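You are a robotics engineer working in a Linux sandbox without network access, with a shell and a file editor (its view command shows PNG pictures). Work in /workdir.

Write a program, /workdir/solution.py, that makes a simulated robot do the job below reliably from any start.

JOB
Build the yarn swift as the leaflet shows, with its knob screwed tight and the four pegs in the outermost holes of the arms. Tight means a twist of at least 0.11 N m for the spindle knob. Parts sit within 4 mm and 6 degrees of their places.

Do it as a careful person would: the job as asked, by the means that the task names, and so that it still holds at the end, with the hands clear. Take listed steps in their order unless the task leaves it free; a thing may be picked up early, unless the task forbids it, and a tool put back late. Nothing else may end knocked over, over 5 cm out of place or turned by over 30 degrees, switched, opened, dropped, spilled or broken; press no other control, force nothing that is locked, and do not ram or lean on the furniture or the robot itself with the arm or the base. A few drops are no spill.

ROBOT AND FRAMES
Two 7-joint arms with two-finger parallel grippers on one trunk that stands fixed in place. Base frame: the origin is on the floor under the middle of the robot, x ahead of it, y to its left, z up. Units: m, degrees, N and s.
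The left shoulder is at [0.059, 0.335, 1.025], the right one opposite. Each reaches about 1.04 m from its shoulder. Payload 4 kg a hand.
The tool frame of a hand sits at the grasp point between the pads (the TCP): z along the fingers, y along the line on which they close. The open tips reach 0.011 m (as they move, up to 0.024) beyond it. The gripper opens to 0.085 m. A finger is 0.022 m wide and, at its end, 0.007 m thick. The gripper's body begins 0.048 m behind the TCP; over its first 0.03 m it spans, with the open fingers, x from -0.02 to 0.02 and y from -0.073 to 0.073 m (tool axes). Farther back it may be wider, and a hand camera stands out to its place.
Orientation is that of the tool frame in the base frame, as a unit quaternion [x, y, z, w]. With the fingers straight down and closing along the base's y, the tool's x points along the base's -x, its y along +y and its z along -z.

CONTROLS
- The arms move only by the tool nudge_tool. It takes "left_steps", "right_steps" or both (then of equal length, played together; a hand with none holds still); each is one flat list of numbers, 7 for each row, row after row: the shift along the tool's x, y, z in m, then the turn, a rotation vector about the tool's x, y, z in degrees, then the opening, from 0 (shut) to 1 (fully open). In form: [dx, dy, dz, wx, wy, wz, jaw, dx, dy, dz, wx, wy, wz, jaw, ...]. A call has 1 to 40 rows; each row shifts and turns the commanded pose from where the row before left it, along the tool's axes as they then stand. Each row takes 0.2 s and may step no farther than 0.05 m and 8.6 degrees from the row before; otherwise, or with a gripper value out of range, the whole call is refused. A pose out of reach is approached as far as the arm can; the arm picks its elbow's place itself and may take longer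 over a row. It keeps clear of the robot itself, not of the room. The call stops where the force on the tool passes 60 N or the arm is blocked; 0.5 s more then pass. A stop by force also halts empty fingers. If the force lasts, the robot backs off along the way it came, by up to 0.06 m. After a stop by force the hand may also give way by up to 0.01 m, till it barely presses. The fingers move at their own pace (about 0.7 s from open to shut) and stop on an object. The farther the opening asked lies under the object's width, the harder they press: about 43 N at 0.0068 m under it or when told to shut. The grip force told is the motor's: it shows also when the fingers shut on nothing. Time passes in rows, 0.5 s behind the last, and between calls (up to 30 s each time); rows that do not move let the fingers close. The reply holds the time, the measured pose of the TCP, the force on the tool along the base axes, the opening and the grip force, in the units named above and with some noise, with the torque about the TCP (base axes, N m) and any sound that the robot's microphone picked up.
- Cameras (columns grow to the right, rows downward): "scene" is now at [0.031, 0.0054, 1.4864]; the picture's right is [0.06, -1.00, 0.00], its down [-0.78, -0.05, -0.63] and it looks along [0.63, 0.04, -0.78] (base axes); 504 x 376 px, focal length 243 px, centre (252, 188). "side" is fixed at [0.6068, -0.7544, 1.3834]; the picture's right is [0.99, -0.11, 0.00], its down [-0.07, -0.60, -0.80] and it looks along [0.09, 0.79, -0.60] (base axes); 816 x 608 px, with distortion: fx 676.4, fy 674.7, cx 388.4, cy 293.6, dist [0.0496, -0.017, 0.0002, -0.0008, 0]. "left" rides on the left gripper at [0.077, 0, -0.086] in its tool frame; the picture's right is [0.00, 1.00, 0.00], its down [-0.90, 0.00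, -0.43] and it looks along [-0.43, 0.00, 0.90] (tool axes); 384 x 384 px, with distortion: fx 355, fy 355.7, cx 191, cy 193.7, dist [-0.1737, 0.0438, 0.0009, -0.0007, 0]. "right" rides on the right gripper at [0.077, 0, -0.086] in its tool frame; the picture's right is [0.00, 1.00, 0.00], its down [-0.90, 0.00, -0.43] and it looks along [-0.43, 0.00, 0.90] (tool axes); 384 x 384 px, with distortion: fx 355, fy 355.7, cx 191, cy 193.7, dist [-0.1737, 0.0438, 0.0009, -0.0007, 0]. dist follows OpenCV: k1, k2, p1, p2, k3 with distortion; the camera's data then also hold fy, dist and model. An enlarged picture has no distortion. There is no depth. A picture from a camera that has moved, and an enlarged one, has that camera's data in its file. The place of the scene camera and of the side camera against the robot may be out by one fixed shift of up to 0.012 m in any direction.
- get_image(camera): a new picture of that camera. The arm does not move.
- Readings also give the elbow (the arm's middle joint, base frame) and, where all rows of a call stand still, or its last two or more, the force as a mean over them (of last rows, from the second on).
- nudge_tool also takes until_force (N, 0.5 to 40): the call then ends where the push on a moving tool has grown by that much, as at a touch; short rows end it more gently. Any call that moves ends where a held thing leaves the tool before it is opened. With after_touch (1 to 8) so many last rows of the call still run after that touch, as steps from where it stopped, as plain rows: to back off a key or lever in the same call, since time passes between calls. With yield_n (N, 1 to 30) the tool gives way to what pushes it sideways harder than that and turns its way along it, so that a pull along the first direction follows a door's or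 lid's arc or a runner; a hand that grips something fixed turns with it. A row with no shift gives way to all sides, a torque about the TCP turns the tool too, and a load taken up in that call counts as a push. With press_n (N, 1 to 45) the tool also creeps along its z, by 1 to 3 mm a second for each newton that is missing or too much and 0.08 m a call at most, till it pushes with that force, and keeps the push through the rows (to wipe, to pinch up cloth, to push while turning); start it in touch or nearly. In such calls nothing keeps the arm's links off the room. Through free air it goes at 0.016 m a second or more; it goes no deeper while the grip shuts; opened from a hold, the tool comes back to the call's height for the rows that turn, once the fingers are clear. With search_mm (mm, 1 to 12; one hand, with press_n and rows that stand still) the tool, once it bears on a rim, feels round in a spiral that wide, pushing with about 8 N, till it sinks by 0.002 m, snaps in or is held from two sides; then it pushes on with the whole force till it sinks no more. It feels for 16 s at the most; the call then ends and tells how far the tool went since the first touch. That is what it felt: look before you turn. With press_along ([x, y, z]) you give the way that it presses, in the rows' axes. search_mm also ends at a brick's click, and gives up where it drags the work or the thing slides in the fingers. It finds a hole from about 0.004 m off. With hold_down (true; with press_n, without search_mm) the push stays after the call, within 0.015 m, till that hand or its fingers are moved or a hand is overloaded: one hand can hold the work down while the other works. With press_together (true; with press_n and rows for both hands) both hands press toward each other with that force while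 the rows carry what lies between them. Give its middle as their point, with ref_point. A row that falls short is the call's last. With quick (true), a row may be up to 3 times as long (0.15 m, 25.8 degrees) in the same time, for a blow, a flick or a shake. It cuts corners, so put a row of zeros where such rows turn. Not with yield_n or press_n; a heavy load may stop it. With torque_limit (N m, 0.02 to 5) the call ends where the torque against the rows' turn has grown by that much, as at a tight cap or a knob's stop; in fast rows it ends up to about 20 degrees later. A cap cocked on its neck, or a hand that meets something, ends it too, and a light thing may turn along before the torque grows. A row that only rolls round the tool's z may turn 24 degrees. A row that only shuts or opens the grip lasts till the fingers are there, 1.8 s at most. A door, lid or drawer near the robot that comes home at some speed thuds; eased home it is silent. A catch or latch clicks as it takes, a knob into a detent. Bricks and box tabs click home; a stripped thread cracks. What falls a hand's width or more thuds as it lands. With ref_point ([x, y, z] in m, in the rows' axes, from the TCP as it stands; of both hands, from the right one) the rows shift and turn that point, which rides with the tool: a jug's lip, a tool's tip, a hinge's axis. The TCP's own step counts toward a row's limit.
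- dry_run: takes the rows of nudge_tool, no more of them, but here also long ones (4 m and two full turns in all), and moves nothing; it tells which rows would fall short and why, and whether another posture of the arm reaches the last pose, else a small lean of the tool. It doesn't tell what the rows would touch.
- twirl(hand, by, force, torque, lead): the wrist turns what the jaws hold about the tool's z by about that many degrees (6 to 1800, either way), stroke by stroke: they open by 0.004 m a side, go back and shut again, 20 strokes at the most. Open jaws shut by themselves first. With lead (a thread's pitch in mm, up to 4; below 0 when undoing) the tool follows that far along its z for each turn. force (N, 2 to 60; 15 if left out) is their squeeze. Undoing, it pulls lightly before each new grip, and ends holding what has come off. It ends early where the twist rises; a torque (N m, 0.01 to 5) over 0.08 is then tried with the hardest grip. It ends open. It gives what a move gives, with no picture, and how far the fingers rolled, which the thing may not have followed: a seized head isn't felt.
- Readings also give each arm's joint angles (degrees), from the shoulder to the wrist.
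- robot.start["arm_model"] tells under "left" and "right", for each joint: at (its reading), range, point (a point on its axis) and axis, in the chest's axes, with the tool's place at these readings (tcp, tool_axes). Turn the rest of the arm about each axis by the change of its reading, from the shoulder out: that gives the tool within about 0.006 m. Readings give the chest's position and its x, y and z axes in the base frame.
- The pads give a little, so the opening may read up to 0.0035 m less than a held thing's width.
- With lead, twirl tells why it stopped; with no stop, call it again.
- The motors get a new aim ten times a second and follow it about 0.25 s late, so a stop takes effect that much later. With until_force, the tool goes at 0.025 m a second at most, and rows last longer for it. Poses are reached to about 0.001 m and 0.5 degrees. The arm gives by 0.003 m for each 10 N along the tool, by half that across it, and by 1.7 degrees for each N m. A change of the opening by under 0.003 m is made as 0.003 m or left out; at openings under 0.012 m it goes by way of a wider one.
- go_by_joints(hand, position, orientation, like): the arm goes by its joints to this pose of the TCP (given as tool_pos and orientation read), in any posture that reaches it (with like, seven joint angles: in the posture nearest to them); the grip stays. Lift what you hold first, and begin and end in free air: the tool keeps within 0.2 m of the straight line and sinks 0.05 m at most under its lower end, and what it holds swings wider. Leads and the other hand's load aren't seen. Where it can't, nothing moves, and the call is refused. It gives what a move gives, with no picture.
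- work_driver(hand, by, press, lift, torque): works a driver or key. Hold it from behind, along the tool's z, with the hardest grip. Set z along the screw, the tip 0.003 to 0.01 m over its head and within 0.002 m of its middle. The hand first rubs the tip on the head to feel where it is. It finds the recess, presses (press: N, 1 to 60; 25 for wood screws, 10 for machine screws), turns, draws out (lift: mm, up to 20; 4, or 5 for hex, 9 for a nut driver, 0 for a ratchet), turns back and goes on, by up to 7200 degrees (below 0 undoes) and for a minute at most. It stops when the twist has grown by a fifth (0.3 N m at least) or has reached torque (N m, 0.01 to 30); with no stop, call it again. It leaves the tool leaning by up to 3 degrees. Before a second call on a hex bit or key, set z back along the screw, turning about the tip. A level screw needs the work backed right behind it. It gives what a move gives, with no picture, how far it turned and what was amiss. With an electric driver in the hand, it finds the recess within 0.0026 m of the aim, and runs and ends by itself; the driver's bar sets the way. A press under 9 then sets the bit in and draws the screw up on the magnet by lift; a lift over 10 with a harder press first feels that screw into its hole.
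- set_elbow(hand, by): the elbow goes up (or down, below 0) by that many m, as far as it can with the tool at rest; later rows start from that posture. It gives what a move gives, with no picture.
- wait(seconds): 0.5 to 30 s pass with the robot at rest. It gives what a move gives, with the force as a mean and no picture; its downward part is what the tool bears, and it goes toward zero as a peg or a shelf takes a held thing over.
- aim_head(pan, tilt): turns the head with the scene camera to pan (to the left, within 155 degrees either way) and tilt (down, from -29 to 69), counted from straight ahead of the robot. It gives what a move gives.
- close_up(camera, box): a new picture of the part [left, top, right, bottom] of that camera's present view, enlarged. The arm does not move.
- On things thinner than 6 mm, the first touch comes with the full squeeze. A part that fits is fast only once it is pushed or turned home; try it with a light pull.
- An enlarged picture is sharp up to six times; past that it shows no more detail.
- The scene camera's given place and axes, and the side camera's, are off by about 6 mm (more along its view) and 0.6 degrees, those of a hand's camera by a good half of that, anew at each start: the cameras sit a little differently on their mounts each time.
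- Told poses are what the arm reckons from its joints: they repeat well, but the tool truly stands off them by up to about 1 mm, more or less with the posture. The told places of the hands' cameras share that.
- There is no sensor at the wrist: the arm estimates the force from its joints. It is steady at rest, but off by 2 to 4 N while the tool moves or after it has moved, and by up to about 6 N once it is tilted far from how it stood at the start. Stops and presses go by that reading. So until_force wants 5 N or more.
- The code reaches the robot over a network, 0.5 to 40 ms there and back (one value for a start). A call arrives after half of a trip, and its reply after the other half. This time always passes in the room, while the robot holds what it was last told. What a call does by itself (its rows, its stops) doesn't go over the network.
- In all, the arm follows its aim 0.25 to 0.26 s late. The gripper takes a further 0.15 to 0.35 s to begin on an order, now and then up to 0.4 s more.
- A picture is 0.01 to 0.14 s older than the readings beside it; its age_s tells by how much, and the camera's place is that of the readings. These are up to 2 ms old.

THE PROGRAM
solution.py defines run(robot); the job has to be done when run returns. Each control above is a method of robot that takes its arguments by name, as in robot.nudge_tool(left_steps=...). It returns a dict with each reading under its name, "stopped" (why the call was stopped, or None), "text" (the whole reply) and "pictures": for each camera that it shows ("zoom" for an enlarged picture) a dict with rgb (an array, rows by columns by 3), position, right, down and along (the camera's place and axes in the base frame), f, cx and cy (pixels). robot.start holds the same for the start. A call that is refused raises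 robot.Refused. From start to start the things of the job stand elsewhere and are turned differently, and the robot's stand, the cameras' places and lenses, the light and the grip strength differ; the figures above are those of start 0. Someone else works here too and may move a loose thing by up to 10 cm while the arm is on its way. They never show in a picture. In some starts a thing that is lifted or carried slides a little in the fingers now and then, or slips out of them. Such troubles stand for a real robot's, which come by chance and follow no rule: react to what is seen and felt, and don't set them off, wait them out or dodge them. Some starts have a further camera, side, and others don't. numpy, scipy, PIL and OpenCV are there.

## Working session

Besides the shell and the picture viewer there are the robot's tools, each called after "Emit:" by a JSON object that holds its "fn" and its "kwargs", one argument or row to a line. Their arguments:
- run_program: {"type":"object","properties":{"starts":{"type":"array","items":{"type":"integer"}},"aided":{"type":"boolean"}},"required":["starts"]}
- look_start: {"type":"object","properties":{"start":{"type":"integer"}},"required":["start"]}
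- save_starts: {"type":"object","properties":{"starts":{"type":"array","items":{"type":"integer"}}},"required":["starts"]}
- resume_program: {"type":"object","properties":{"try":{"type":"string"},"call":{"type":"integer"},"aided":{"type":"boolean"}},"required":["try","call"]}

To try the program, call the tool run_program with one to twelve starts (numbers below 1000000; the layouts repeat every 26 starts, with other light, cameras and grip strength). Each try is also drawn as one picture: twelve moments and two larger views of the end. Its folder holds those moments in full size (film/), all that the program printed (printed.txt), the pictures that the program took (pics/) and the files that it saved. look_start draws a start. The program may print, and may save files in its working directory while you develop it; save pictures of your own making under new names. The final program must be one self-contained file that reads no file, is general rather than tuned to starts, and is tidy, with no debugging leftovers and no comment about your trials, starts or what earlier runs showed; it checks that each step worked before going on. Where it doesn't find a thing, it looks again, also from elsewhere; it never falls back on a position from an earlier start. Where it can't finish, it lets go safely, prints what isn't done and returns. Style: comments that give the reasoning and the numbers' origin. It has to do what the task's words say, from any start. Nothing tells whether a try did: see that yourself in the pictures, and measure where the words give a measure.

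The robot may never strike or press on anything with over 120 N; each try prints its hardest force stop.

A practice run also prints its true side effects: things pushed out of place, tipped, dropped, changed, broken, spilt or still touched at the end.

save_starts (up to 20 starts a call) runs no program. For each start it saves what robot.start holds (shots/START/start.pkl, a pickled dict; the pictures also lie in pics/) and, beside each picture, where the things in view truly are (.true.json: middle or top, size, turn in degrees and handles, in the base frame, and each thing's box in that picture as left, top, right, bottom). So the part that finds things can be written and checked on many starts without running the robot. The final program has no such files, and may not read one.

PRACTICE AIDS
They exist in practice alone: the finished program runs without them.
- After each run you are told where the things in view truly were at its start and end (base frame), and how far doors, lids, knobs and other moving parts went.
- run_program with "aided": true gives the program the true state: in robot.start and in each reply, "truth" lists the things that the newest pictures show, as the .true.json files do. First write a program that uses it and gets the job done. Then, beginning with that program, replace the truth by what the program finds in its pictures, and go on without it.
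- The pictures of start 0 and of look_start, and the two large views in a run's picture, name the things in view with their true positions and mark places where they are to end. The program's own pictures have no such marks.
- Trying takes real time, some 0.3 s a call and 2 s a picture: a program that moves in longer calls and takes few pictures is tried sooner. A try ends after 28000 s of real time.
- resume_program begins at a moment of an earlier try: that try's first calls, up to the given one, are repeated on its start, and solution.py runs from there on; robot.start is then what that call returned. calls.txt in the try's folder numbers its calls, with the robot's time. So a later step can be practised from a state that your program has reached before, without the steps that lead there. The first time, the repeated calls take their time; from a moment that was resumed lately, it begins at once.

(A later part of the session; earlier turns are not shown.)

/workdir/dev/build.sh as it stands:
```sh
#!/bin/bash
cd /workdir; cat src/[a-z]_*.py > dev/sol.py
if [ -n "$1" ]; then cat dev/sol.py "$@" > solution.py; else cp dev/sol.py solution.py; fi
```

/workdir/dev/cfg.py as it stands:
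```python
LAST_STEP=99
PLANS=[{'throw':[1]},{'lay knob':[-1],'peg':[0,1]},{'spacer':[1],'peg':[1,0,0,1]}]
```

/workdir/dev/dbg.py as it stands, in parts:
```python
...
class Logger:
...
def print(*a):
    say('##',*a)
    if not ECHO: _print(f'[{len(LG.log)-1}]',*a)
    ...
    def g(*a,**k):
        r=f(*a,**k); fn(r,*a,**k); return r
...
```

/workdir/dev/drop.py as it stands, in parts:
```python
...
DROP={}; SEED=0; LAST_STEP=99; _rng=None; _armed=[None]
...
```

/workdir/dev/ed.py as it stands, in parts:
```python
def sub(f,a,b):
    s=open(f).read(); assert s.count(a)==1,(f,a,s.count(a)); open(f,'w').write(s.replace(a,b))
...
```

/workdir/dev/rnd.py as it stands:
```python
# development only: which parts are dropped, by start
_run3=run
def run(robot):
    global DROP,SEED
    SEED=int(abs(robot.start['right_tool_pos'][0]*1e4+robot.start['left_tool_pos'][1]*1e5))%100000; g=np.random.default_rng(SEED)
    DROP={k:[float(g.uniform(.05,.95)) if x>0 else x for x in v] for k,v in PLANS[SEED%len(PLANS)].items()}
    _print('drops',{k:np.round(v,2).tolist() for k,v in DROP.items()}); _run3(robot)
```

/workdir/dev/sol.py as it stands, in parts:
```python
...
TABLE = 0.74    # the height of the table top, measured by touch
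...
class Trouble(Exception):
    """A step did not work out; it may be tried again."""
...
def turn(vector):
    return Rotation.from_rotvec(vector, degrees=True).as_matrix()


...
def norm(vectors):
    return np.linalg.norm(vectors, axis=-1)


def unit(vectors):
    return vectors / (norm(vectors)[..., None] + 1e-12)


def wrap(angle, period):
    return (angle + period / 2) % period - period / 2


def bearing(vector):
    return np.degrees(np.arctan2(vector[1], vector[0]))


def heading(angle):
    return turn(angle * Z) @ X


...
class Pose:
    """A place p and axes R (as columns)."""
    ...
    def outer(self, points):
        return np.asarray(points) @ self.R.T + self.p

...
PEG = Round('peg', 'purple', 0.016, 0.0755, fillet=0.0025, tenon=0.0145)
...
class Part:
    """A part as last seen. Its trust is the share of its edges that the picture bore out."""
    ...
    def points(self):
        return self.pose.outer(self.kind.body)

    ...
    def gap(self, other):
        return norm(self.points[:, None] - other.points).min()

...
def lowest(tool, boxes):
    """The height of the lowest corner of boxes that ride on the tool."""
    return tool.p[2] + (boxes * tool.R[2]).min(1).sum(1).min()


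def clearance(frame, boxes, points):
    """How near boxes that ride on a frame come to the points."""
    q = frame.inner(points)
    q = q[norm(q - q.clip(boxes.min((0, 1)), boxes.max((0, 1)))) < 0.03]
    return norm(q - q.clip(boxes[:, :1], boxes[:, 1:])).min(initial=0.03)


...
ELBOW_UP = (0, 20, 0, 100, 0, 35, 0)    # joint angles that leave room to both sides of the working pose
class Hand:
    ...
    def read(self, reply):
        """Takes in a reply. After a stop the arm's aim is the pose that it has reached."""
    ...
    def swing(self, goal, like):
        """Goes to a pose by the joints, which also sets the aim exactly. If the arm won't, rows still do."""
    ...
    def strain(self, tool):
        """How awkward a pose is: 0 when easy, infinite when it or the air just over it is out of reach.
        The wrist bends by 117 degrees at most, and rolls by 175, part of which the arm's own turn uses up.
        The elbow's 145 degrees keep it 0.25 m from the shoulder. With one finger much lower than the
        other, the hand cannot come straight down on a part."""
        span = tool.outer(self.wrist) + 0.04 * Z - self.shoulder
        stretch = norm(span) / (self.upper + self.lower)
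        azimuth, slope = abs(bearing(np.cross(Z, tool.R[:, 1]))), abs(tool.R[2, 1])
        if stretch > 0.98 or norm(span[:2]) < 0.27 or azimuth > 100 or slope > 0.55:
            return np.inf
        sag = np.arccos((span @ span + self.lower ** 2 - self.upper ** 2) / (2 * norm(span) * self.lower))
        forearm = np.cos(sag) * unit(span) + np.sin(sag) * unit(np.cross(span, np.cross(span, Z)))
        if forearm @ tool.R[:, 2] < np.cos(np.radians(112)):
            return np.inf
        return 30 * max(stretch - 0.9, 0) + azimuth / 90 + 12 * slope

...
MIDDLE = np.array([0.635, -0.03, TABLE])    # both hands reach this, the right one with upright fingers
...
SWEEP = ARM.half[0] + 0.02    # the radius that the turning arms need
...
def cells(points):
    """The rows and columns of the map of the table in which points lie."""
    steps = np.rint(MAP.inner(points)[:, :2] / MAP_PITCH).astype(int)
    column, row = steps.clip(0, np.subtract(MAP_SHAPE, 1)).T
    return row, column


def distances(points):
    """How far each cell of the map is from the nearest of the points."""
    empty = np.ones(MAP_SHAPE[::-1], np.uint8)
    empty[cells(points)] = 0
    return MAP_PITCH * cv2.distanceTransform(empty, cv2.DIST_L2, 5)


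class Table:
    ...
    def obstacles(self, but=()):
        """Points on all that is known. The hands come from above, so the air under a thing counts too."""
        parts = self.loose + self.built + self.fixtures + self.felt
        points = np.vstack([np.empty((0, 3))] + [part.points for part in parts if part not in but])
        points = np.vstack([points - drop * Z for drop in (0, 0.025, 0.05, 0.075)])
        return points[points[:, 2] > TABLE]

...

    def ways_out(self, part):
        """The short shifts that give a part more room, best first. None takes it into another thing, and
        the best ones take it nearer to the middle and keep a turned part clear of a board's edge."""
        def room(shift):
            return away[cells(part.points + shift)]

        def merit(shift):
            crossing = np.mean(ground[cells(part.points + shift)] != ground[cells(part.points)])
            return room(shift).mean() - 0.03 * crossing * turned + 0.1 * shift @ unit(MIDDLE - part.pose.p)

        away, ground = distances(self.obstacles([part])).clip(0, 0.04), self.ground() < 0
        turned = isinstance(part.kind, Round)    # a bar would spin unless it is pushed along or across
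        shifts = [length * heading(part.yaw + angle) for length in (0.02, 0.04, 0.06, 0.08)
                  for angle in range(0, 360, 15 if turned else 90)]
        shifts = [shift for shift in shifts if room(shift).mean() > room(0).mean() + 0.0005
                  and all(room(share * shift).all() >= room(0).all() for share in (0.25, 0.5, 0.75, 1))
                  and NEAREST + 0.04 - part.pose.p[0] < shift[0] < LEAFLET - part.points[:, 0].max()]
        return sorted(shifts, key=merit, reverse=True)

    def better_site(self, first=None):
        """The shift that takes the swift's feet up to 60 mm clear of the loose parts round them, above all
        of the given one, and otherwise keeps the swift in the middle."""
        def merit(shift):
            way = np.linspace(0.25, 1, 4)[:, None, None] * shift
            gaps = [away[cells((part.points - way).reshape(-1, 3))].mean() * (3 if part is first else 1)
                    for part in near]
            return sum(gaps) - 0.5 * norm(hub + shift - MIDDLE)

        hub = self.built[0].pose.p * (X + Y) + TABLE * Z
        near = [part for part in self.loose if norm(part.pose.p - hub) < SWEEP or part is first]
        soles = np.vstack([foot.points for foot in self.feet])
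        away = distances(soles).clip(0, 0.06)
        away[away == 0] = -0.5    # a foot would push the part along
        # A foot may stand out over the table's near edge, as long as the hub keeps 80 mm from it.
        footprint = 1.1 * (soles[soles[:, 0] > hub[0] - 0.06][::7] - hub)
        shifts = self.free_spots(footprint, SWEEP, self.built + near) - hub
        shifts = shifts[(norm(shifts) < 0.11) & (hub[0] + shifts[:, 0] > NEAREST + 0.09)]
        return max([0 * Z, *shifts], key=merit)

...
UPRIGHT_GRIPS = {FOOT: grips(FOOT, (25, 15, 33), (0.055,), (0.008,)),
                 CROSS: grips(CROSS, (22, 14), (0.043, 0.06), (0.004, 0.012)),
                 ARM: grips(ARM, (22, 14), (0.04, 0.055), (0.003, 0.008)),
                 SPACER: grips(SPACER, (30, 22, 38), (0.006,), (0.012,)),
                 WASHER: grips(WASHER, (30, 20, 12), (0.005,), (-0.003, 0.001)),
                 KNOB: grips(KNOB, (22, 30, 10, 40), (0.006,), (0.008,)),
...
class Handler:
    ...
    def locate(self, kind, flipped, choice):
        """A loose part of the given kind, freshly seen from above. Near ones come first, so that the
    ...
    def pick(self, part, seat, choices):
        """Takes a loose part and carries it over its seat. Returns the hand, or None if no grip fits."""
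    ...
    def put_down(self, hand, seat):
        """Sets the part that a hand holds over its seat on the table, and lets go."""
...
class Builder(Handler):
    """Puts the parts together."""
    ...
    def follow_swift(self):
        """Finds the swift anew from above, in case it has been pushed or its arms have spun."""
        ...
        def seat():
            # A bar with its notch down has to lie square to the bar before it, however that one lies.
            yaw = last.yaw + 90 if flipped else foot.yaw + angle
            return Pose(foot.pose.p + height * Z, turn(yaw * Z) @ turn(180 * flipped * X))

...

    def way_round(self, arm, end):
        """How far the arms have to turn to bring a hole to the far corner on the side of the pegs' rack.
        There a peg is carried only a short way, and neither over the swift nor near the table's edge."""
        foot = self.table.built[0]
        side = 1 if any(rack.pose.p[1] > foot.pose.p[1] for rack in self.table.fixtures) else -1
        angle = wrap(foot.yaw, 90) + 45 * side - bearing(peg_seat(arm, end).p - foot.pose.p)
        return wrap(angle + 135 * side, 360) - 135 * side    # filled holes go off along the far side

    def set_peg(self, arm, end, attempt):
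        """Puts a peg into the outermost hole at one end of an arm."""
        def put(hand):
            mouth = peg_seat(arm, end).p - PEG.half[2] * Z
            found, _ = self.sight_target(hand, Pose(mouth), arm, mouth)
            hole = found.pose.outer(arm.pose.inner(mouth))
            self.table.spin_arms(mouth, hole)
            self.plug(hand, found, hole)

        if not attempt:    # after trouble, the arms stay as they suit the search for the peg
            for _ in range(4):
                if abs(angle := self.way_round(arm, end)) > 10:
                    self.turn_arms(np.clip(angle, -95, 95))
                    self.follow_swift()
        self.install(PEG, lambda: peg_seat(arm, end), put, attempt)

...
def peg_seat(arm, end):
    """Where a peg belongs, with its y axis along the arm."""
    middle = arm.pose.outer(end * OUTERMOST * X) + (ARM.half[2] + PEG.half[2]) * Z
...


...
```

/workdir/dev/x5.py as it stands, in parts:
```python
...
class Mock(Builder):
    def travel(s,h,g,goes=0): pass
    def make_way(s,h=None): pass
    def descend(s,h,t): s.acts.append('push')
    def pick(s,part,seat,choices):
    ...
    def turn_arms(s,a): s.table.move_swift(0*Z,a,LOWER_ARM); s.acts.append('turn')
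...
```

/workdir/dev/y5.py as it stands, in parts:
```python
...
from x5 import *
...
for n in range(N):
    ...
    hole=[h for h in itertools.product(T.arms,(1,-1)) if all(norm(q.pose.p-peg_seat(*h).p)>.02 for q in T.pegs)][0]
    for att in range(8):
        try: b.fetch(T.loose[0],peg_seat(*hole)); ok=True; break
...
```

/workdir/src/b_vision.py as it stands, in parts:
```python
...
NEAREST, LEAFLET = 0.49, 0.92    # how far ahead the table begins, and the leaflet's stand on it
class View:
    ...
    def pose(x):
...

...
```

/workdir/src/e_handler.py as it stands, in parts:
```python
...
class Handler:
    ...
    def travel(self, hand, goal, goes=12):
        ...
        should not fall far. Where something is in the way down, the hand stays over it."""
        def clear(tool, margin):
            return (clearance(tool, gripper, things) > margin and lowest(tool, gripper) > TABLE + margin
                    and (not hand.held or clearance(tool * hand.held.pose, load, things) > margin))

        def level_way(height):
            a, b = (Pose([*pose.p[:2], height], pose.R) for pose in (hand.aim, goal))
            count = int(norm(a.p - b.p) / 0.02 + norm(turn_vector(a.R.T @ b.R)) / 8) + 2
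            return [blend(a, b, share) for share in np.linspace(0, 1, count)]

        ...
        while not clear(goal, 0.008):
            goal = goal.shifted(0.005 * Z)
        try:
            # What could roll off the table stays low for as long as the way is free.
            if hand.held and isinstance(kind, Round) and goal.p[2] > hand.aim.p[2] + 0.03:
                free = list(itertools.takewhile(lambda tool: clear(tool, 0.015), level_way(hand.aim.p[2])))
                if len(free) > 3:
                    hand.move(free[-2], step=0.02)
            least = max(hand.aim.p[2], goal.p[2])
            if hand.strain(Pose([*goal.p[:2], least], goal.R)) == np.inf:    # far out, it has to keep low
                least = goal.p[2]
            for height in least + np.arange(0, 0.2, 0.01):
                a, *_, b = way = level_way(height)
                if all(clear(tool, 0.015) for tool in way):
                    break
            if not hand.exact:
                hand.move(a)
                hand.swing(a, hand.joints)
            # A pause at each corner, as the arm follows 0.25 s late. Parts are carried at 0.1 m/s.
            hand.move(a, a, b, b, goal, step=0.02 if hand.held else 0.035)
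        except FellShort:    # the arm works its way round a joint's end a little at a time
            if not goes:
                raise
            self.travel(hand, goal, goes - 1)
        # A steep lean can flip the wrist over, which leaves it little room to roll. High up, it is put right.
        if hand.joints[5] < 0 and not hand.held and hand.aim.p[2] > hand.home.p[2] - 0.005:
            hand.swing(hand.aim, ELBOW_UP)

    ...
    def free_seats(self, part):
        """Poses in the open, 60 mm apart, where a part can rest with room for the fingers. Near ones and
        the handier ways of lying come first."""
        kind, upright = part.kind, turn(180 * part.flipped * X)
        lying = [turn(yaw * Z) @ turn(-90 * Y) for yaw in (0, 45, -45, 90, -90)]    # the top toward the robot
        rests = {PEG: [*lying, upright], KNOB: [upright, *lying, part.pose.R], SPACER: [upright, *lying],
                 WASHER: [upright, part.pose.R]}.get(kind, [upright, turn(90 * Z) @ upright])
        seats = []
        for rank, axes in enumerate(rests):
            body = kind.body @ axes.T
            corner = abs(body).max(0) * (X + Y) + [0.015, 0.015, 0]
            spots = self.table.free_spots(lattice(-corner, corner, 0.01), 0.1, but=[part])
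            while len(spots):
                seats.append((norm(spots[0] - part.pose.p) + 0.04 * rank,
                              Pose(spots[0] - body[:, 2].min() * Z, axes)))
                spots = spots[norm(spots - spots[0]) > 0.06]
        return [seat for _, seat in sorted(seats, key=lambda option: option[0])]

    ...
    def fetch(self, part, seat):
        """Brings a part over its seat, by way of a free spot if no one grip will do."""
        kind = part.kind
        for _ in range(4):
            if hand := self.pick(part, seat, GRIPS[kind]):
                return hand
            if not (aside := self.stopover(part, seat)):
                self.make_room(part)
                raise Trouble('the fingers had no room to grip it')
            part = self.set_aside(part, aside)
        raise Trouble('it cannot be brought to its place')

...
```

```bash
cd /workdir && cp -r src dev/src_v7 && PYTHONPATH=dev python3 - <<'E'
from ed import *
span(E,'''        def clear(tool, margin):
''','''        def level_way(height):
''','''        def clear(tool, margin):
            bodies = [(tool, gripper)] + ([(tool * hand.held.pose, load)] if hand.held else [])
            return all(min(clearance(*body, things), lowest(*body) - TABLE) > margin for body in bodies)

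''')
sub(E,'''            least = max(hand.aim.p[2], goal.p[2])
            if hand.strain(Pose([*goal.p[:2], least], goal.R)) == np.inf:    # far out, it has to keep low
                least = goal.p[2]
''','''            low, high = sorted((hand.aim, goal), key=lambda pose: pose.p[2])
            far_out = hand.strain(Pose([*low.p[:2], high.p[2]], low.R)) == np.inf    # there it has to keep low
            least = low.p[2] if far_out else high.p[2]
''')
sub(E,'''                raise
            self.travel(hand, goal, goes - 1)
''','''                raise
            if goes == 4 and not hand.held and hand.aim.p[2] > TABLE + 0.2:    # or starts afresh
                hand.swing(hand.home, ELBOW_UP)
            self.travel(hand, goal, goes - 1)
''')
sub(C,'''        other, the hand cannot come straight down on a part."""
        span = tool.outer(self.wrist) + 0.04 * Z - self.shoulder
''','''        other, the hand cannot come straight down on a part. Far across, it would meet the other hand."""
        wrist = tool.outer(self.wrist)
        if min(self.side * tool.p[1], self.side * wrist[1]) < 0.18 - abs(self.home.p[1]):
            return np.inf
        span = wrist + 0.04 * Z - self.shoulder
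''')
sub(F,'''        if not attempt:    # after trouble, the arms stay as they suit the search for the peg
            for _ in range(4):
                if abs(angle := self.way_round(arm, end)) > 10:
                    self.turn_arms(np.clip(angle, -95, 95))
                    self.follow_swift()
''','''        for _ in range(4):
            if abs(angle := self.way_round(arm, end, keep_gaps=attempt > 0)) > 10:
                self.turn_arms(np.clip(angle, -95, 95))
                self.follow_swift()
''')
span(F,'''    def way_round(self, arm, end):
''','''    def set_peg(''','''    def way_round(self, arm, end, keep_gaps=False):
        """How far the arms have to turn to bring a hole to the far corner on the side of the pegs' rack.
        There a peg is carried only a short way, and neither over the swift nor near the table's edge.

        If the gaps between the arms have to stay over a fallen peg, they turn by right angles only. The hole
        must not end up straight ahead then, where the fingers would hide its arm from the camera.
        """
        foot = self.table.built[0]
        side = 1 if any(rack.pose.p[1] > foot.pose.p[1] for rack in self.table.fixtures) else -1
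        angle = wrap(foot.yaw, 90) + 45 * side - bearing(peg_seat(arm, end).p - foot.pose.p)
        angle = wrap(angle + 135 * side, 360) - 135 * side    # filled holes go off along the far side
        return 90 * round((angle + 25 * side) / 90) if keep_gaps else angle

''')
span(D,'''    def ways_out(self, part):
''','''    def better_site(''','''    def ways_out(self, part):
        """The short shifts that give a part more room, or bring it in from beyond 0.74 m, where only a
        leaning hand gets. None takes it into another thing. The best ones come first: they take it nearer to
        the middle and keep a turned part clear of a board's edge."""
        def room(shift):
            return away[cells(part.points + shift)]

        def ease(shift):
            return room(shift).mean() - 0.2 * turned * max((part.pose.p + shift)[0] - 0.74, 0)

        def merit(shift):
            crossing = np.mean(ground[cells(part.points + shift)] != ground[cells(part.points)])
            return ease(shift) - 0.03 * crossing * turned + 0.1 * shift @ unit(MIDDLE - part.pose.p)

        away, ground = distances(self.obstacles([part])).clip(0, 0.04), self.ground() < 0
        turned = isinstance(part.kind, Round)    # a bar would spin unless it is pushed along or across
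        shifts = [length * heading(part.yaw + angle) for length in (0.02, 0.04, 0.06, 0.08)
                  for angle in range(0, 360, 15 if turned else 90)]
        shifts = [shift for shift in shifts if ease(shift) > ease(0) + 0.0005
                  and all(room(share * shift).all() >= room(0).all() for share in (0.25, 0.5, 0.75, 1))
                  and NEAREST + 0.04 - part.pose.p[0] < shift[0] < LEAFLET - part.points[:, 0].max()]
        return sorted(shifts, key=merit, reverse=True)

''')
E
cat dev/ed.py; dev/build.sh; cd dev; sed -i "s/def descend(s,h,t): s.acts.append('push')/def descend(s,h,t): s.acts.append('push')/" x5.py; (timeout 560 python3 y5.py 1 60 > /tmp/a.txt & timeout 560 python3 y5.py 2 60 > /tmp/b.txt; wait); cat /tmp/a.txt /tmp/b.txt | grep -c OK; cat /tmp/a.txt /tmp/b.txt | grep -E "FAIL|push|rror"
```

```text
def sub(f,a,b):
    s=open(f).read(); assert s.count(a)==1,(f,a,s.count(a)); open(f,'w').write(s.replace(a,b))
def span(f,a,b,new):
    s=open(f).read(); assert s.count(a)==1,(f,a,s.count(a)); i=s.index(a); j=s.index(b,i+1) if b else len(s); open(f,'w').write(s[:i]+new+s[j:])
A,B,C,D,E,F=['/workdir/src/'+n for n in ('a_parts.py','b_vision.py','c_hand.py','d_table.py','e_handler.py','f_builder.py')]
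118
[ 544. -101.] 165 OK 2 ['turn', 'push'] 1s
[ 713. -116.] -89 OK 3 ['turn', 'push', 'turn'] 1s
[828. 203.] -122 OK 1 ['push', 'aside peg'] 0s
[791.   6.] 155 OK 7 ['turn', 'slide', 'push', 'turn', 'slide', 'push', 'turn', 'aside peg'] 3s
[842. -13.] -68 OK 3 ['push', 'turn', 'slide', 'aside peg'] 1s
[ 889. -343.] 92 OK 5 ['push', 'push', 'push', 'turn', 'push', 'aside peg'] 1s
[880. 108.] -75 OK 1 ['push', 'aside peg'] 1s
[ 807. -103.] 54 OK 3 ['turn', 'push', 'turn', 'aside peg'] 1s
[ 877. -209.] 106 OK 3 ['push', 'turn', 'push', 'aside peg'] 1s
[ 835. -444.] -96 OK 1 ['push', 'aside peg'] 0s
[ 890. -327.] -54 OK 3 ['push', 'push', 'turn', 'aside peg'] 1s
[840.  73.] -143 OK 4 ['turn', 'push', 'push', 'turn', 'aside peg'] 1s
[873. 127.] -118 OK 3 ['push', 'turn', 'push', 'aside peg'] 1s
[836.  -2.] 146 OK 4 ['turn', 'push', 'slide', 'turn', 'aside peg'] 1s
[800. -62.] -138 OK 4 ['turn', 'push', 'slide', 'turn', 'aside peg'] 1s
[ 883. -171.] 115 OK 3 ['push', 'turn', 'push', 'aside peg'] 1s
[ 876. -499.] 75 OK 2 ['push', 'push', 'aside peg'] 1s
[855. 187.] -74 OK 1 ['push', 'aside peg'] 1s
[827. -85.] -75 FAIL 7 ['turn', 'push', 'turn', 'slide', 'push', 'turn', 'slide', 'turn'] 1s
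[779. 208.] 87 OK 1 ['push'] 0s
[876.  54.] -94 FAIL 7 ['push', 'turn', 'push', 'turn', 'slide', 'push', 'turn', 'slide'] 1s
[ 880. -322.] 93 OK 4 ['push', 'push', 'turn', 'push', 'aside peg'] 1s
[ 877. -538.] -76 OK 1 ['push', 'aside peg'] 0s
[ 798. -514.] -108 OK 1 ['push'] 0s
[818. -27.] 102 OK 3 ['push', 'turn', 'slide'] 0s
[851. 263.] 61 OK 1 ['push', 'aside peg'] 0s
```

```bash
cd /workdir && PYTHONPATH=dev python3 - <<'E'
from ed import *
sub(F,'''self.turn_arms(np.clip(angle, -95, 95))''','''self.turn_arms(angle if abs(angle) < 100 else 90 * np.sign(angle))''')
sub(E,'''            while len(spots):
''','''            for arm in self.table.arms:    # the arms have to stay free to turn
                spots = spots[norm((spots - arm.pose.p)[:, :2]) > SWEEP + 0.01]
            while len(spots):
''')
E
dev/build.sh; cd dev; sed -i 's/range(8)/range(11)/' y5.py; (timeout 560 python3 y5.py 3 100 > /tmp/a.txt & timeout 560 python3 y5.py 4 100 > /tmp/b.txt; wait); cat /tmp/a.txt /tmp/b.txt | grep -c OK; cat /tmp/a.txt /tmp/b.txt | grep -E "FAIL|rror|OK [5-9]"; cat /tmp/a.txt /tmp/b.txt | grep -o "aside peg.*" | tr -cd 'a\n' | awk '{print length}' | sort | uniq -c
```

```text
196
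[ 880. -296.] 113 OK 5 ['push', 'push', 'turn', 'push', 'turn', 'aside peg'] 1s
[877.  52.] 77 FAIL 10 ['push', 'turn', 'push', 'push', 'turn', 'slide', 'push', 'turn', 'slide'] 2s
[ 806. -129.] -78 OK 6 ['turn', 'push', 'slide', 'turn', 'push', 'turn', 'aside peg'] 2s
[839.  -6.] -128 OK 6 ['turn', 'push', 'turn', 'slide', 'push', 'turn', 'aside peg'] 1s
[760.  19.] 127 FAIL 10 ['turn', 'slide', 'push', 'turn', 'slide'] 3s
[810.  -9.] -96 OK 9 ['turn', 'slide', 'push', 'turn', 'slide', 'turn', 'push', 'slide', 'turn', 'aside peg'] 2s
[794. -16.] -93 OK 6 ['slide', 'push', 'turn', 'slide', 'turn', 'push', 'aside peg'] 3s
[ 783. -224.] -178 FAIL 10 ['turn', 'push', 'push'] 19s
[ 848. -225.] -94 OK 5 ['push', 'turn', 'push', 'slide', 'turn'] 1s
[814. -21.] 86 OK 6 ['slide', 'push', 'turn', 'slide', 'push', 'turn'] 1s
[ 831. -217.] -90 FAIL 10 ['push', 'turn', 'push', 'slide'] 2s
[ 863. -337.] 92 OK 5 ['push', 'push', 'push', 'turn', 'push', 'aside peg'] 1s
[848. -68.] -58 OK 6 ['turn', 'push', 'turn', 'slide', 'push', 'turn', 'aside peg'] 1s
[842. -73.] -87 OK 6 ['turn', 'push', 'turn', 'slide', 'push', 'turn', 'aside peg'] 1s
[ 882. -181.] -80 OK 5 ['push', 'turn', 'push', 'slide', 'turn', 'aside peg'] 2s
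[874. -32.] 93 OK 6 ['push', 'turn', 'push', 'slide', 'push', 'slide'] 1s
    129 1
```

```bash
cd /workdir && cat >> dev/drop.py <<'E'
_set_peg2=Builder.set_peg
def set_peg(b,arm,end,attempt):
    if DROP.get('topple') and len(b.table.pegs)>=1+(SEED//5)%3:
        share=DROP.pop('topple')[0]; part=b.locate(PEG,False,0); g=np.random.default_rng(SEED)
        for _ in range(200):
            s=g.choice([-1,1]); seat=Pose([g.uniform(.8,.85),g.uniform(-.17,.12),TABLE+.053],turn((90*s+g.uniform(-25,25))*Z)@turn(12*Y))
            if min(Part(PEG,seat).gap(o) for o in b.table.built+b.table.fixtures)>.04 and (h:=b.pick(part,seat,UPRIGHT_GRIPS[PEG])):
                b.table.loose.remove(b.put_down(h,seat)); print('TOPPLED',seat.p); raise Trouble('toppled')
    return _set_peg2(b,arm,end,attempt)
Builder.set_peg=set_peg
E
echo "LAST_STEP=99; PLANS=[{'topple':[1]},{'peg':[0,1,0,1]},{'topple':[1],'washer':[0,1]},{'throw':[1]},{'peg':[0,0,1,1],'knob':[1]}]" > dev/cfg.py; dev/build.sh dev/dbg.py dev/drop.py dev/rnd.py dev/cfg.py; python3 -c "import ast;ast.parse(open('solution.py').read())"; awk 'length>110' dev/sol.py
```

```text
            far_out = hand.strain(Pose([*low.p[:2], high.p[2]], low.R)) == np.inf    # there it has to keep low
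```

Emit:
{"fn": "run_program", "kwargs": {
  "starts": [38,39,44,48,49,50,51,52,53,54,55,56],
  "aided": true
}}

```text
start 38: the program ran to its end; ended at 2343 s after 1600 calls; force stops 0; side effects: none; picture: runs/045_start38/film.png
truly, at the start (base frame, m): spindle foot middle [0.705, -0.149, 0.789], turned -137.0 degrees; cross foot middle [0.706, 0.182, 0.758], turned 2.0 degrees; spindle spacer middle [0.61, -0.385, 0.761], turned -90.0 degrees; nylon washer middle [0.735, -0.385, 0.757], turned -90.0 degrees; nylon washer middle [0.795, -0.385, 0.757], turned -90.0 degrees; swift arm middle [0.704, 0.25, 0.755], turned 2.0 degrees; swift arm middle [0.701, 0.315, 0.755], turned 2.0 degrees; yarn peg middle [0.615, -0.305, 0.792], turned -90.0 degrees; yarn peg middle [0.672, -0.305, 0.792], turned -90.0 degrees; yarn peg middle [0.729, -0.305, 0.792], turned -90.0 degrees; yarn peg middle [0.786, -0.305, 0.792], turned -90.0 degrees; spindle knob middle [0.535, -0.323, 0.751], turned -56.0 degrees; arm board middle [0.704, 0.25, 0.743], turned -88.0 degrees; peg board middle [0.7, -0.345, 0.751], turned -90.0 degrees
truly, at the end (base frame, m): spindle foot middle [0.63, -0.037, 0.789], turned -88.0 degrees; cross foot middle [0.63, -0.037, 0.752], turned 2.0 degrees; spindle spacer middle [0.63, -0.037, 0.779], turned -79.0 degrees; nylon washer middle [0.63, -0.037, 0.797], turned -79.0 degrees; nylon washer middle [0.629, -0.037, 0.821], turned 82.0 degrees; swift arm middle [0.629, -0.037, 0.809], turned -104.0 degrees; swift arm middle [0.629, -0.037, 0.809], turned -13.0 degrees; yarn peg middle [0.592, -0.187, 0.848], turned -96.0 degrees; yarn peg middle [0.78, 0.062, 0.748], turned -134.0 degrees; yarn peg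 middle [0.477, -0.003, 0.847], turned -91.0 degrees; yarn peg middle [0.666, 0.114, 0.848], turned 74.0 degrees; spindle knob middle [0.63, -0.037, 0.836], turned -49.0 degrees; peg board middle [0.7, -0.345, 0.751], turned -90.0 degrees; arm board middle [0.704, 0.25, 0.743], turned -88.0 degrees
drops {'topple': [0.8], 'washer': [0.0, 0.56]}
[249] sound thud
[249] arm: it slipped out of the fingers
[397] sound thud
[397] DROPPED at [ 0.69 -0.17  0.88]
[398] washer: it slipped out of the fingers
[623] TOPPLED [ 0.83 -0.09  0.79]
[623] peg: toppled
[843]   fetch peg [ 871.9 -114.9  748.3] tilt 90.0 q 0.84 | err [ 4.9 -4.9 -7. ] tilt 90 yaw -41
[852] peg: the fingers had no room to grip it
[905]   fetch peg [861.2 -79.1 748.1] tilt 90.0 q 0.84 | err [ 4.2 -5.1 -7.1] tilt 90 yaw -41
[926] peg: the fingers had no room to grip it
[976]   fetch peg [861.4 -79.  748.1] tilt 90.0 q 0.86 | err [ 4.4 -5.  -7.2] tilt 90 yaw -41
[985] peg: the fingers had no room to grip it
[1034]   fetch peg [863.7 -60.7 748.1] tilt 90.0 q 0.83 | err [ 4.7 -5.7 -7.1] tilt 90 yaw -41
[1043] peg: the fingers had no room to grip it
[1092]   fetch peg [858.3 -47.3 748.2] tilt 90.0 q 0.84 | err [ 5.3 -5.3 -7. ] tilt 90 yaw -39
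[1101] peg: the fingers had no room to grip it
[1150]   fetch peg [818.9  -5.3 750.4] tilt 90.0 q 0.86 | err [ 2.9 -6.3 -4.8] tilt 90 yaw -53
[1171] peg: the fingers had no room to grip it
[1223]   fetch peg [819.1  -5.3 751.1] tilt 85.0 q 0.84 | err [ 3.1 -6.3 -4.1] tilt 90 yaw -53
[1272] peg: the fingers had no room to grip it
[1324]   fetch peg [819.   -5.2 750.6] tilt 90.0 q 0.89 | err [ 3.  -6.2 -4.6] tilt 90 yaw -53
[1333] peg: the fingers had no room to grip it
[1384]   fetch peg [807.6  12.5 750.6] tilt 90.0 q 0.84 | err [ 3.6 -5.5 -4.6] tilt 90 yaw -47
[1393] peg: the fingers had no room to grip it
[1444]   fetch peg [797.4  34.4 750.1] tilt 90.0 q 0.89 | err [ 4.4 -5.6 -5.1] tilt 90 yaw -47
[1465] peg: the fingers had no room to grip it
[1515]   fetch peg [797.3  34.1 749.8] tilt 90.0 q 0.87 | err [ 4.3 -5.9 -5.4] tilt 90 yaw -47
[1524] peg: the fingers had no room to grip it
[1580]   fetch peg [783.3  56.4 749.3] tilt 90.0 q 0.98 | err [ 3.3 -5.6 -6. ] tilt 90 yaw -44
[1598] peg: the fingers had no room to grip it
[1598] Gave up at: peg. Not built in: 1 x peg.
calls 1601 clock 2343.4 cpu 98

start 39: the program ran to its end; ended at 1671 s after 1134 calls; force stops 0; side effects: none; picture: runs/045_start39/film.png
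truly, at the start (base frame, m): spindle foot middle [0.698, -0.164, 0.789], turned 172.0 degrees; cross foot middle [0.713, 0.178, 0.758], turned 172.0 degrees; spindle spacer middle [0.536, -0.341, 0.755], turned 61.0 degrees; nylon washer middle [0.735, -0.385, 0.757], turned -90.0 degrees; nylon washer middle [0.795, -0.385, 0.757], turned -90.0 degrees; swift arm middle [0.686, 0.25, 0.755], turned 0.0 degrees; swift arm middle [0.687, 0.316, 0.755], turned 0.0 degrees; yarn peg middle [0.615, -0.305, 0.792], turned -90.0 degrees; yarn peg middle [0.672, -0.305, 0.792], turned -90.0 degrees; yarn peg middle [0.729, -0.305, 0.792], turned -90.0 degrees; yarn peg middle [0.786, -0.305, 0.792], turned -90.0 degrees; spindle knob middle [0.667, -0.346, 0.757], turned -92.0 degrees; arm board middle [0.686, 0.25, 0.743], turned -90.0 degrees
truly, at the end (base frame, m): spindle foot middle [0.632, -0.027, 0.789], turned -89.0 degrees; cross foot middle [0.632, -0.027, 0.752], turned -179.0 degrees; spindle spacer middle [0.632, -0.028, 0.779], turned 67.0 degrees; nylon washer middle [0.632, -0.028, 0.797], turned -83.0 degrees; nylon washer middle [0.632, -0.027, 0.821], turned 58.0 degrees; swift arm middle [0.633, -0.027, 0.809], turned 135.0 degrees; swift arm middle [0.633, -0.027, 0.809], turned -133.0 degrees; yarn peg middle [0.522, 0.083, 0.848], turned 0.0 degrees; yarn peg middle [0.526, -0.139, 0.849], turned -179.0 degrees; yarn peg middle [0.739, 0.086, 0.847], turned 47.0 degrees; yarn peg middle [0.743, -0.135, 0.848], turned -47.0 degrees; spindle knob middle [0.632, -0.027, 0.836], turned -166.0 degrees; peg board middle [0.7, -0.345, 0.751], turned -90.0 degrees; arm board middle [0.686, 0.25, 0.743], turned -90.0 degrees
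drops {'topple': [0.24], 'washer': [0.0, 0.56]}
[360] sound thud
[360] DROPPED at [ 0.69 -0.17  0.88]
[361] washer: it slipped out of the fingers
[585] TOPPLED [ 0.83 -0.11  0.79]
[585] peg: toppled
[809]   fetch peg [854.1 -71.2 748.3] tilt 90.0 q 0.80 | err [ 1.1  5.8 -6.9] tilt 90 yaw 63
[828] peg: the fingers had no room to grip it
[878]   fetch peg [853.6 -71.3 750.4] tilt 90.0 q 0.87 | err [ 0.6  5.7 -4.9] tilt 90 yaw 64
[887] peg: the fingers had no room to grip it
[938]   fetch peg [793.6 -38.2 748.1] tilt 90.0 q 1.00 | err [ 1.6  5.8 -7.1] tilt 90 yaw 62
[1133] The swift is built.
calls 1135 clock 1670.8 cpu 62

start 44: the program ran to its end; ended at 4706 s after 3381 calls; force stops 0; side effects: ys peg3 on the floor; picture: runs/045_start44/film.png
truly, at the start (base frame, m): spindle foot middle [0.712, 0.071, 0.789], turned -179.0 degrees; cross foot middle [0.713, 0.227, 0.758], turned -178.0 degrees; spindle spacer middle [0.566, -0.342, 0.759], turned -78.0 degrees; nylon washer middle [0.735, -0.335, 0.757], turned -90.0 degrees; nylon washer middle [0.795, -0.335, 0.757], turned -90.0 degrees; swift arm middle [0.705, 0.3, 0.755], turned 0.0 degrees; swift arm middle [0.705, 0.366, 0.755], turned 0.0 degrees; yarn peg middle [0.615, -0.255, 0.792], turned -90.0 degrees; yarn peg middle [0.672, -0.255, 0.792], turned -90.0 degrees; yarn peg middle [0.729, -0.255, 0.792], turned -90.0 degrees; yarn peg middle [0.786, -0.255, 0.792], turned -90.0 degrees; spindle knob middle [0.684, -0.343, 0.757], turned 73.0 degrees; arm board middle [0.705, 0.3, 0.743], turned -90.0 degrees; peg board middle [0.7, -0.295, 0.751], turned -90.0 degrees
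truly, at the end (base frame, m): spindle foot middle [0.632, -0.022, 0.789], turned -91.0 degrees; cross foot middle [0.633, -0.023, 0.752], turned 179.0 degrees; spindle spacer middle [0.632, -0.022, 0.779], turned -73.0 degrees; nylon washer middle [0.632, -0.022, 0.797], turned -73.0 degrees; nylon washer middle [0.633, -0.022, 0.821], turned -134.0 degrees; swift arm middle [0.633, -0.021, 0.809], turned -58.0 degrees; swift arm middle [0.633, -0.021, 0.809], turned 31.0 degrees; yarn peg middle [0.766, 0.06, 0.846], turned 153.0 degrees; yarn peg middle [0.589, 0.059, 0.825], turned 176.0 degrees; yarn peg middle [0.154, -0.342, 0.008], turned 64.0 degrees; yarn peg middle [0.55, 0.111, 0.847], turned 149.0 degrees; spindle knob middle [0.632, -0.022, 0.836], turned -171.0 degrees; arm board middle [0.705, 0.3, 0.743], turned -90.0 degrees; peg board middle [0.699, -0.295, 0.751], turned -90.0 degrees
drops {'peg': [0.0, 0.0, 0.32, 0.76], 'knob': [0.41]}
[141]   fetch spacer [ 565.3 -341.9  760. ] tilt 16.0 q 0.97 | err [-0.7  0.1  1. ] tilt 16 yaw 180
[403] sound thud
[403] DROPPED at [ 0.66 -0.21  0.9 ]
[404] knob: it slipped out of the fingers
[426]   fetch knob [ 723.4 -191.2  755.1] tilt 0.0 q 1.00 | err [-0.6  0.8  4.1] tilt 180 yaw -9
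[439] knob: it is no longer where it was
[463]   fetch knob [ 723.6 -191.7  751.3] tilt 0.0 q 1.00 | err [-0.4  0.3  0.3] tilt 180 yaw 80
[787] DROPPED at [ 0.73 -0.21  0.87]
[788] peg: it slipped out of the fingers
[833]   fetch peg [ 683.7 -155.7  748.3] tilt 90.0 q 0.97 | err [-4.3  7.3 -7. ] tilt 90 yaw 120
[852] peg: the fingers had no room to grip it
[941] sound thud
[941] DROPPED at [ 0.62 -0.19  0.93]
[942] peg: it slipped out of the fingers
[985]   fetch peg [ 683.5 -156.1  748.4] tilt 90.0 q 0.96 | err [-4.5  6.9 -6.8] tilt 90 yaw 120
[1053] sound thud, thud, thud
[1057] peg: it is not on its seat
[1127]   fetch peg [ 558.8 -210.5  748.3] tilt 90.0 q 1.00 | err [-7.2 -3.5 -7. ] tilt 90 yaw -148
[1270] peg: it is nowhere to be seen
[1440]   fetch peg [903.9 164.7 748. ] tilt 90.0 q 0.92 | err [-4.1  6.7 -7.2] tilt 90 yaw 122
[1688] peg: it is nowhere to be seen
[1859] peg: it is nowhere to be seen
[2015] peg: it is nowhere to be seen
[2179] peg: it is nowhere to be seen
[2247] peg: the fingers had no room to grip it
[2416] peg: it is nowhere to be seen
[2572] peg: it is nowhere to be seen
[2737] peg: it is nowhere to be seen
[2893] peg: it is nowhere to be seen
[3063] peg: it is nowhere to be seen
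[3214] peg: it is nowhere to be seen
[3377] peg: it is nowhere to be seen
[3377] Gave up at: peg. Not built in: 2 x peg.
calls 3382 clock 4706.4 cpu 216

start 48: the program ran to its end; ended at 6558 s after 4599 calls; force stops 0; side effects: ys peg2 on the floor; picture: runs/045_start48/film.png
truly, at the start (base frame, m): spindle foot middle [0.683, -0.05, 0.789], turned -93.0 degrees; cross foot middle [0.702, 0.233, 0.758], turned 1.0 degrees; spindle spacer middle [0.61, -0.335, 0.761], turned -90.0 degrees; nylon washer middle [0.735, -0.335, 0.757], turned -90.0 degrees; nylon washer middle [0.795, -0.335, 0.757], turned -90.0 degrees; swift arm middle [0.701, 0.301, 0.755], turned 1.0 degrees; swift arm middle [0.7, 0.367, 0.755], turned 1.0 degrees; yarn peg middle [0.615, -0.255, 0.792], turned -90.0 degrees; yarn peg middle [0.672, -0.255, 0.792], turned -90.0 degrees; yarn peg middle [0.729, -0.255, 0.792], turned -90.0 degrees; yarn peg middle [0.786, -0.255, 0.792], turned -90.0 degrees; spindle knob middle [0.533, -0.266, 0.751], turned 88.0 degrees; peg board middle [0.7, -0.295, 0.751], turned -90.0 degrees
truly, at the end (base frame, m): spindle foot middle [0.669, -0.006, 0.789], turned -91.0 degrees; cross foot middle [0.669, -0.007, 0.752], turned -1.0 degrees; spindle spacer middle [0.67, -0.006, 0.779], turned -47.0 degrees; nylon washer middle [0.67, -0.006, 0.797], turned -47.0 degrees; nylon washer middle [0.669, -0.006, 0.821], turned -48.0 degrees; swift arm middle [0.67, -0.006, 0.809], turned -63.0 degrees; swift arm middle [0.67, -0.006, 0.809], turned 28.0 degrees; yarn peg middle [0.806, 0.068, 0.849], turned -106.0 degrees; yarn peg middle [0.399, -0.939, 0.008], turned -124.0 degrees; yarn peg middle [0.599, 0.132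, 0.848], turned -86.0 degrees; yarn peg middle [0.533, -0.081, 0.847], turned 82.0 degrees; spindle knob middle [0.669, -0.006, 0.836], turned 83.0 degrees; arm board middle [0.701, 0.301, 0.743], turned -89.0 degrees; peg board middle [0.699, -0.295, 0.751], turned -90.0 degrees
90 yaw 114
[1400] peg: it slipped out of the fingers
[1438]   fetch peg [646.6 151.3 748.3] tilt 90.0 q 0.98 | err [-8.4 -0.7 -6.9] tilt 90 yaw 179
[1547]   fetch peg [ 723.3 -117.2  748.2] tilt 90.0 q 0.82 | err [-5.7  5.8 -7.1] tilt 90 yaw 134
[1568] peg: the fingers had no room to grip it
[1612]   fetch peg [ 723.4 -116.7  748.5] tilt 90.0 q 0.97 | err [-5.6  6.3 -6.7] tilt 90 yaw 134
[1630] peg: it slipped out of the fingers
[1631] sound thud
[1672]   fetch peg [ 782.9 -162.2  748.6] tilt 90.0 q 0.94 | err [-7.1  0.8 -6.6] tilt 90 yaw -168
[1774] peg: it is not on its seat
[1865]   fetch peg [833.   43.7 747.9] tilt 90.0 q 0.92 | err [ 6.   1.7 -7.3] tilt 90 yaw 27
[1884] peg: the fingers had no room to grip it
[1917]   fetch peg [832.9  43.7 748. ] tilt 90.0 q 0.95 | err [ 5.9  1.7 -7.2] tilt 90 yaw 27
[1986] sound thud
[1997] peg: it is not on its seat
[2052]   fetch peg [569.  -95.1 748.3] tilt 90.0 q 0.94 | err [ 5.   4.9 -7. ] tilt 90 yaw 31
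[2073] peg: the fingers had no room to grip it
[2101]   fetch peg [ 838.3 -103.5  774.3] tilt 90.0 q 0.56 | err [ 39.3 -48.5 -80.9] tilt 0 yaw 134
[2115] peg: it is no longer where it was
[2142]   fetch peg [570.  -95.1 748.9] tilt 90.0 q 0.97 | err [ 6.   4.9 -6.3] tilt 90 yaw 32
[2142] peg: the fingers had no room to grip it
[2161]   fetch peg [659.7 108.7 748.4] tilt 90.0 q 0.80 | err [ 5.7 -0.3 -6.8] tilt 90 yaw 9
[2179] peg: the fingers had no room to grip it
[2315]   fetch peg [660.3 108.4 748.5] tilt 90.0 q 0.91 | err [ 6.3 -0.6 -6.7] tilt 90 yaw 8
[2577] peg: it is nowhere to be seen
[2646]   fetch peg [569.6 -94.6 748.2] tilt 90.0 q 0.92 | err [ 5.6  5.4 -7. ] tilt 90 yaw 32
[2646] peg: the fingers had no room to grip it
[2682]   fetch peg [569.  -95.4 747.9] tilt 90.0 q 0.94 | err [ 5.   4.6 -7.3] tilt 90 yaw 32
[2724] peg: the fingers had no room to grip it
[2883] peg: it is nowhere to be seen
[2952]   fetch peg [569.9 -94.4 748.2] tilt 90.0 q 0.99 | err [ 5.9  5.6 -7.1] tilt 90 yaw 31
[3172] peg: it is nowhere to be seen
[3307] peg: it is nowhere to be seen
[3428] peg: it is nowhere to be seen
[3563] peg: it is nowhere to be seen
[3681] peg: it is nowhere to be seen
[3821] peg: it is nowhere to be seen
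[3939] peg: it is nowhere to be seen
[4079] peg: it is nowhere to be seen
[4197] peg: it is nowhere to be seen
[4337] peg: it is nowhere to be seen
[4455] peg: it is nowhere to be seen
[4595] peg: it is nowhere to be seen
[4595] Gave up at: peg. Not built in: 1 x peg.
calls 4600 clock 6557.7 cpu 283

start 49: the program ran to its end; ended at 1469 s after 1000 calls; force stops 0; side effects: none; picture: runs/045_start49/film.png
truly, at the start (base frame, m): spindle foot middle [0.708, 0.074, 0.789], turned 20.0 degrees; cross foot middle [0.673, 0.211, 0.758], turned -5.0 degrees; spindle spacer middle [0.543, -0.309, 0.755], turned -6.0 degrees; nylon washer middle [0.735, -0.335, 0.757], turned -90.0 degrees; nylon washer middle [0.795, -0.335, 0.757], turned -90.0 degrees; swift arm middle [0.705, 0.297, 0.755], turned 4.0 degrees; swift arm middle [0.701, 0.363, 0.755], turned 4.0 degrees; yarn peg middle [0.615, -0.255, 0.792], turned -90.0 degrees; yarn peg middle [0.672, -0.255, 0.792], turned -90.0 degrees; yarn peg middle [0.729, -0.255, 0.792], turned -90.0 degrees; yarn peg middle [0.786, -0.255, 0.792], turned -90.0 degrees; spindle knob middle [0.686, -0.314, 0.757], turned 59.0 degrees; arm board middle [0.705, 0.297, 0.743], turned -86.0 degrees
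truly, at the end (base frame, m): spindle foot middle [0.635, -0.03, 0.789], turned 89.0 degrees; cross foot middle [0.635, -0.029, 0.752], turned -2.0 degrees; spindle spacer middle [0.634, -0.029, 0.779], turned -12.0 degrees; nylon washer middle [0.634, -0.029, 0.797], turned -102.0 degrees; nylon washer middle [0.634, -0.03, 0.821], turned 108.0 degrees; swift arm middle [0.634, -0.03, 0.809], turned 134.0 degrees; swift arm middle [0.634, -0.03, 0.809], turned -134.0 degrees; yarn peg middle [0.526, 0.081, 0.848], turned 15.0 degrees; yarn peg middle [0.526, -0.141, 0.847], turned 109.0 degrees; yarn peg middle [0.742, 0.082, 0.849], turned 48.0 degrees; yarn peg middle [0.743, -0.14, 0.848], turned -44.0 degrees; spindle knob middle [0.635, -0.03, 0.836], turned 13.0 degrees; peg board middle [0.7, -0.295, 0.751], turned -90.0 degrees; arm board middle [0.705, 0.297, 0.743], turned -86.0 degrees
drops {'topple': [0.42], 'washer': [0.0, 0.87]}
[146] spacer: it is no longer where it was
[385] DROPPED at [ 0.65 -0.06  0.88]
[386] washer: it slipped out of the fingers
[640] TOPPLED [ 0.85 -0.02  0.79]
[640] peg: toppled
[858]   fetch peg [814.2 -58.6 748.5] tilt 90.0 q 1.00 | err [-4.8 -6.6 -6.7] tilt 90 yaw -119
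[999] The swift is built.
calls 1001 clock 1468.9 cpu 57

start 50: the program ran to its end; ended at 8524 s after 5791 calls; force stops 0; side effects: ys peg1 on the floor; ys peg2 on the floor; ys peg3 on the floor; picture: runs/045_start50/film.png
truly, at the start (base frame, m): spindle foot middle [0.689, 0.062, 0.789], turned 65.0 degrees; cross foot middle [0.699, 0.283, 0.758], turned 6.0 degrees; spindle spacer middle [0.61, -0.249, 0.761], turned 111.0 degrees; nylon washer middle [0.735, -0.285, 0.757], turned -90.0 degrees; nylon washer middle [0.795, -0.285, 0.757], turned -90.0 degrees; swift arm middle [0.691, 0.342, 0.755], turned -178.0 degrees; swift arm middle [0.685, 0.416, 0.755], turned 6.0 degrees; yarn peg middle [0.615, -0.205, 0.792], turned -90.0 degrees; yarn peg middle [0.672, -0.205, 0.792], turned -90.0 degrees; yarn peg middle [0.729, -0.205, 0.792], turned -90.0 degrees; yarn peg middle [0.786, -0.205, 0.792], turned -90.0 degrees; spindle knob middle [0.53, -0.194, 0.751], turned 99.0 degrees; arm board middle [0.692, 0.35, 0.743], turned -84.0 degrees; peg board middle [0.7, -0.245, 0.751], turned -90.0 degrees
truly, at the end (base frame, m): spindle foot middle [0.585, -0.014, 0.789], turned 92.0 degrees; cross foot middle [0.585, -0.014, 0.752], turned 3.0 degrees; spindle spacer middle [0.585, -0.014, 0.779], turned 140.0 degrees; nylon washer middle [0.585, -0.014, 0.797], turned -10.0 degrees; nylon washer middle [0.585, -0.014, 0.821], turned 29.0 degrees; swift arm middle [0.584, -0.014, 0.809], turned -119.0 degrees; swift arm middle [0.584, -0.014, 0.808], turned 150.0 degrees; yarn peg middle [0.44, 0.051, 0.045], turned 73.0 degrees; yarn peg middle [0.304, 0.361, 0.008], turned 58.0 degrees; yarn peg middle [0.205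, 0.154, 0.008], turned 43.0 degrees; yarn peg middle [0.787, 0.03, 0.748], turned -34.0 degrees; spindle knob middle [0.585, -0.014, 0.836], turned 70.0 degrees; arm board middle [0.692, 0.35, 0.743], turned -84.0 degrees; peg board middle [0.7, -0.245, 0.751], turned -90.0 degrees
1.1 -6.8] tilt 90 yaw 171
[1178] sound thud
[1178] peg: it slipped out of the fingers
[1211]   fetch peg [707.8   7.8 769.5] tilt 90.0 q 1.00 | err [-8.2  1.8 -9.8] tilt 90 yaw 164
[1368]   fetch peg [889.3 206.7 748. ] tilt 90.0 q 0.99 | err [ 1.3  7.7 -7.2] tilt 90 yaw 76
[1377] peg: the fingers had no room to grip it
[1427]   fetch peg [827.5 210.4 748.2] tilt 90.0 q 0.98 | err [ 0.5  7.4 -7.1] tilt 90 yaw 77
[1436] peg: the fingers had no room to grip it
[1486]   fetch peg [767.1 206.8 747.9] tilt 90.0 q 0.98 | err [-0.9  7.8 -7.3] tilt 90 yaw 89
[1495] peg: the fingers had no room to grip it
[1545]   fetch peg [767.4 206.5 748.2] tilt 90.0 q 1.00 | err [-0.6  7.5 -7.1] tilt 90 yaw 89
[1780] peg: it is nowhere to be seen
[1941] peg: it is nowhere to be seen
[2086] peg: it is nowhere to be seen
[2247] peg: it is nowhere to be seen
[2392] peg: it is nowhere to be seen
[2553] peg: it is nowhere to be seen
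[2698] peg: it is nowhere to be seen
[2859] peg: it is nowhere to be seen
[3004] peg: it is nowhere to be seen
[3395] peg: it is nowhere to be seen
[3538] peg: it is nowhere to be seen
[3662] peg: it is nowhere to be seen
[3862] peg: it is nowhere to be seen
[3986] peg: it is nowhere to be seen
[4132] peg: it is nowhere to be seen
[4255] sound thud, thud
[4256] peg: it is nowhere to be seen
[4258] sound thud
[4259] sound thud
[4401]   fetch peg [752.3 184.4 748.2] tilt 90.0 q 0.96 | err [-0.7 -7.6 -7.1] tilt 90 yaw -86
[4546]   fetch peg [ 583.7 -501.2  748.1] tilt 90.0 q 1.00 | err [-8.3  2.8 -7.1] tilt 90 yaw 159
[4715] peg: it is nowhere to be seen
[4854] peg: it is nowhere to be seen
[4965] peg: it is nowhere to be seen
[5104] peg: it is nowhere to be seen
[5215] peg: it is nowhere to be seen
[5354] peg: it is nowhere to be seen
[5465] peg: it is nowhere to be seen
[5625] peg: it is nowhere to be seen
[5663] sound thud
[5687]   fetch peg [782.9  40.8 748.3] tilt 90.0 q 1.00 | err [ 3.9  5.8 -7. ] tilt 90 yaw 55
[5708] peg: the fingers had no room to grip it
[5734]   fetch peg [782.4  41.2 748. ] tilt 90.0 q 1.00 | err [ 3.4  6.2 -7.2] tilt 90 yaw 55
[5743] peg: the fingers had no room to grip it
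[5770]   fetch peg [790.5  35.4 748.4] tilt 90.0 q 1.00 | err [ 3.5  5.4 -6.8] tilt 90 yaw 56
[5770] peg: the fingers had no room to grip it
[5788]   fetch peg [790.5  35.5 748.5] tilt 90.0 q 1.00 | err [ 3.5  5.5 -6.8] tilt 90 yaw 56
[5788] peg: the fingers had no room to grip it
[5788] Gave up at: peg. Not built in: 4 x peg.
calls 5792 clock 8524.4 cpu 344

start 51: the program ran to its end; ended at 2213 s after 1470 calls; force stops 0; side effects: ys peg1 on the floor; ys peg2 on the floor; picture: runs/045_start51/film.png
truly, at the start (base frame, m): spindle foot middle [0.714, -0.137, 0.789], turned -10.0 degrees; cross foot middle [0.688, 0.168, 0.758], turned 0.0 degrees; spindle spacer middle [0.532, -0.38, 0.755], turned -173.0 degrees; nylon washer middle [0.735, -0.385, 0.757], turned -90.0 degrees; nylon washer middle [0.795, -0.385, 0.757], turned -90.0 degrees; swift arm middle [0.688, 0.236, 0.755], turned 0.0 degrees; swift arm middle [0.689, 0.302, 0.755], turned 0.0 degrees; yarn peg middle [0.615, -0.305, 0.792], turned -90.0 degrees; yarn peg middle [0.672, -0.305, 0.792], turned -90.0 degrees; yarn peg middle [0.729, -0.305, 0.792], turned -90.0 degrees; yarn peg middle [0.786, -0.305, 0.792], turned -90.0 degrees; spindle knob middle [0.607, -0.353, 0.757], turned 177.0 degrees; arm board middle [0.688, 0.236, 0.743], turned -90.0 degrees; peg board middle [0.7, -0.345, 0.751], turned -90.0 degrees
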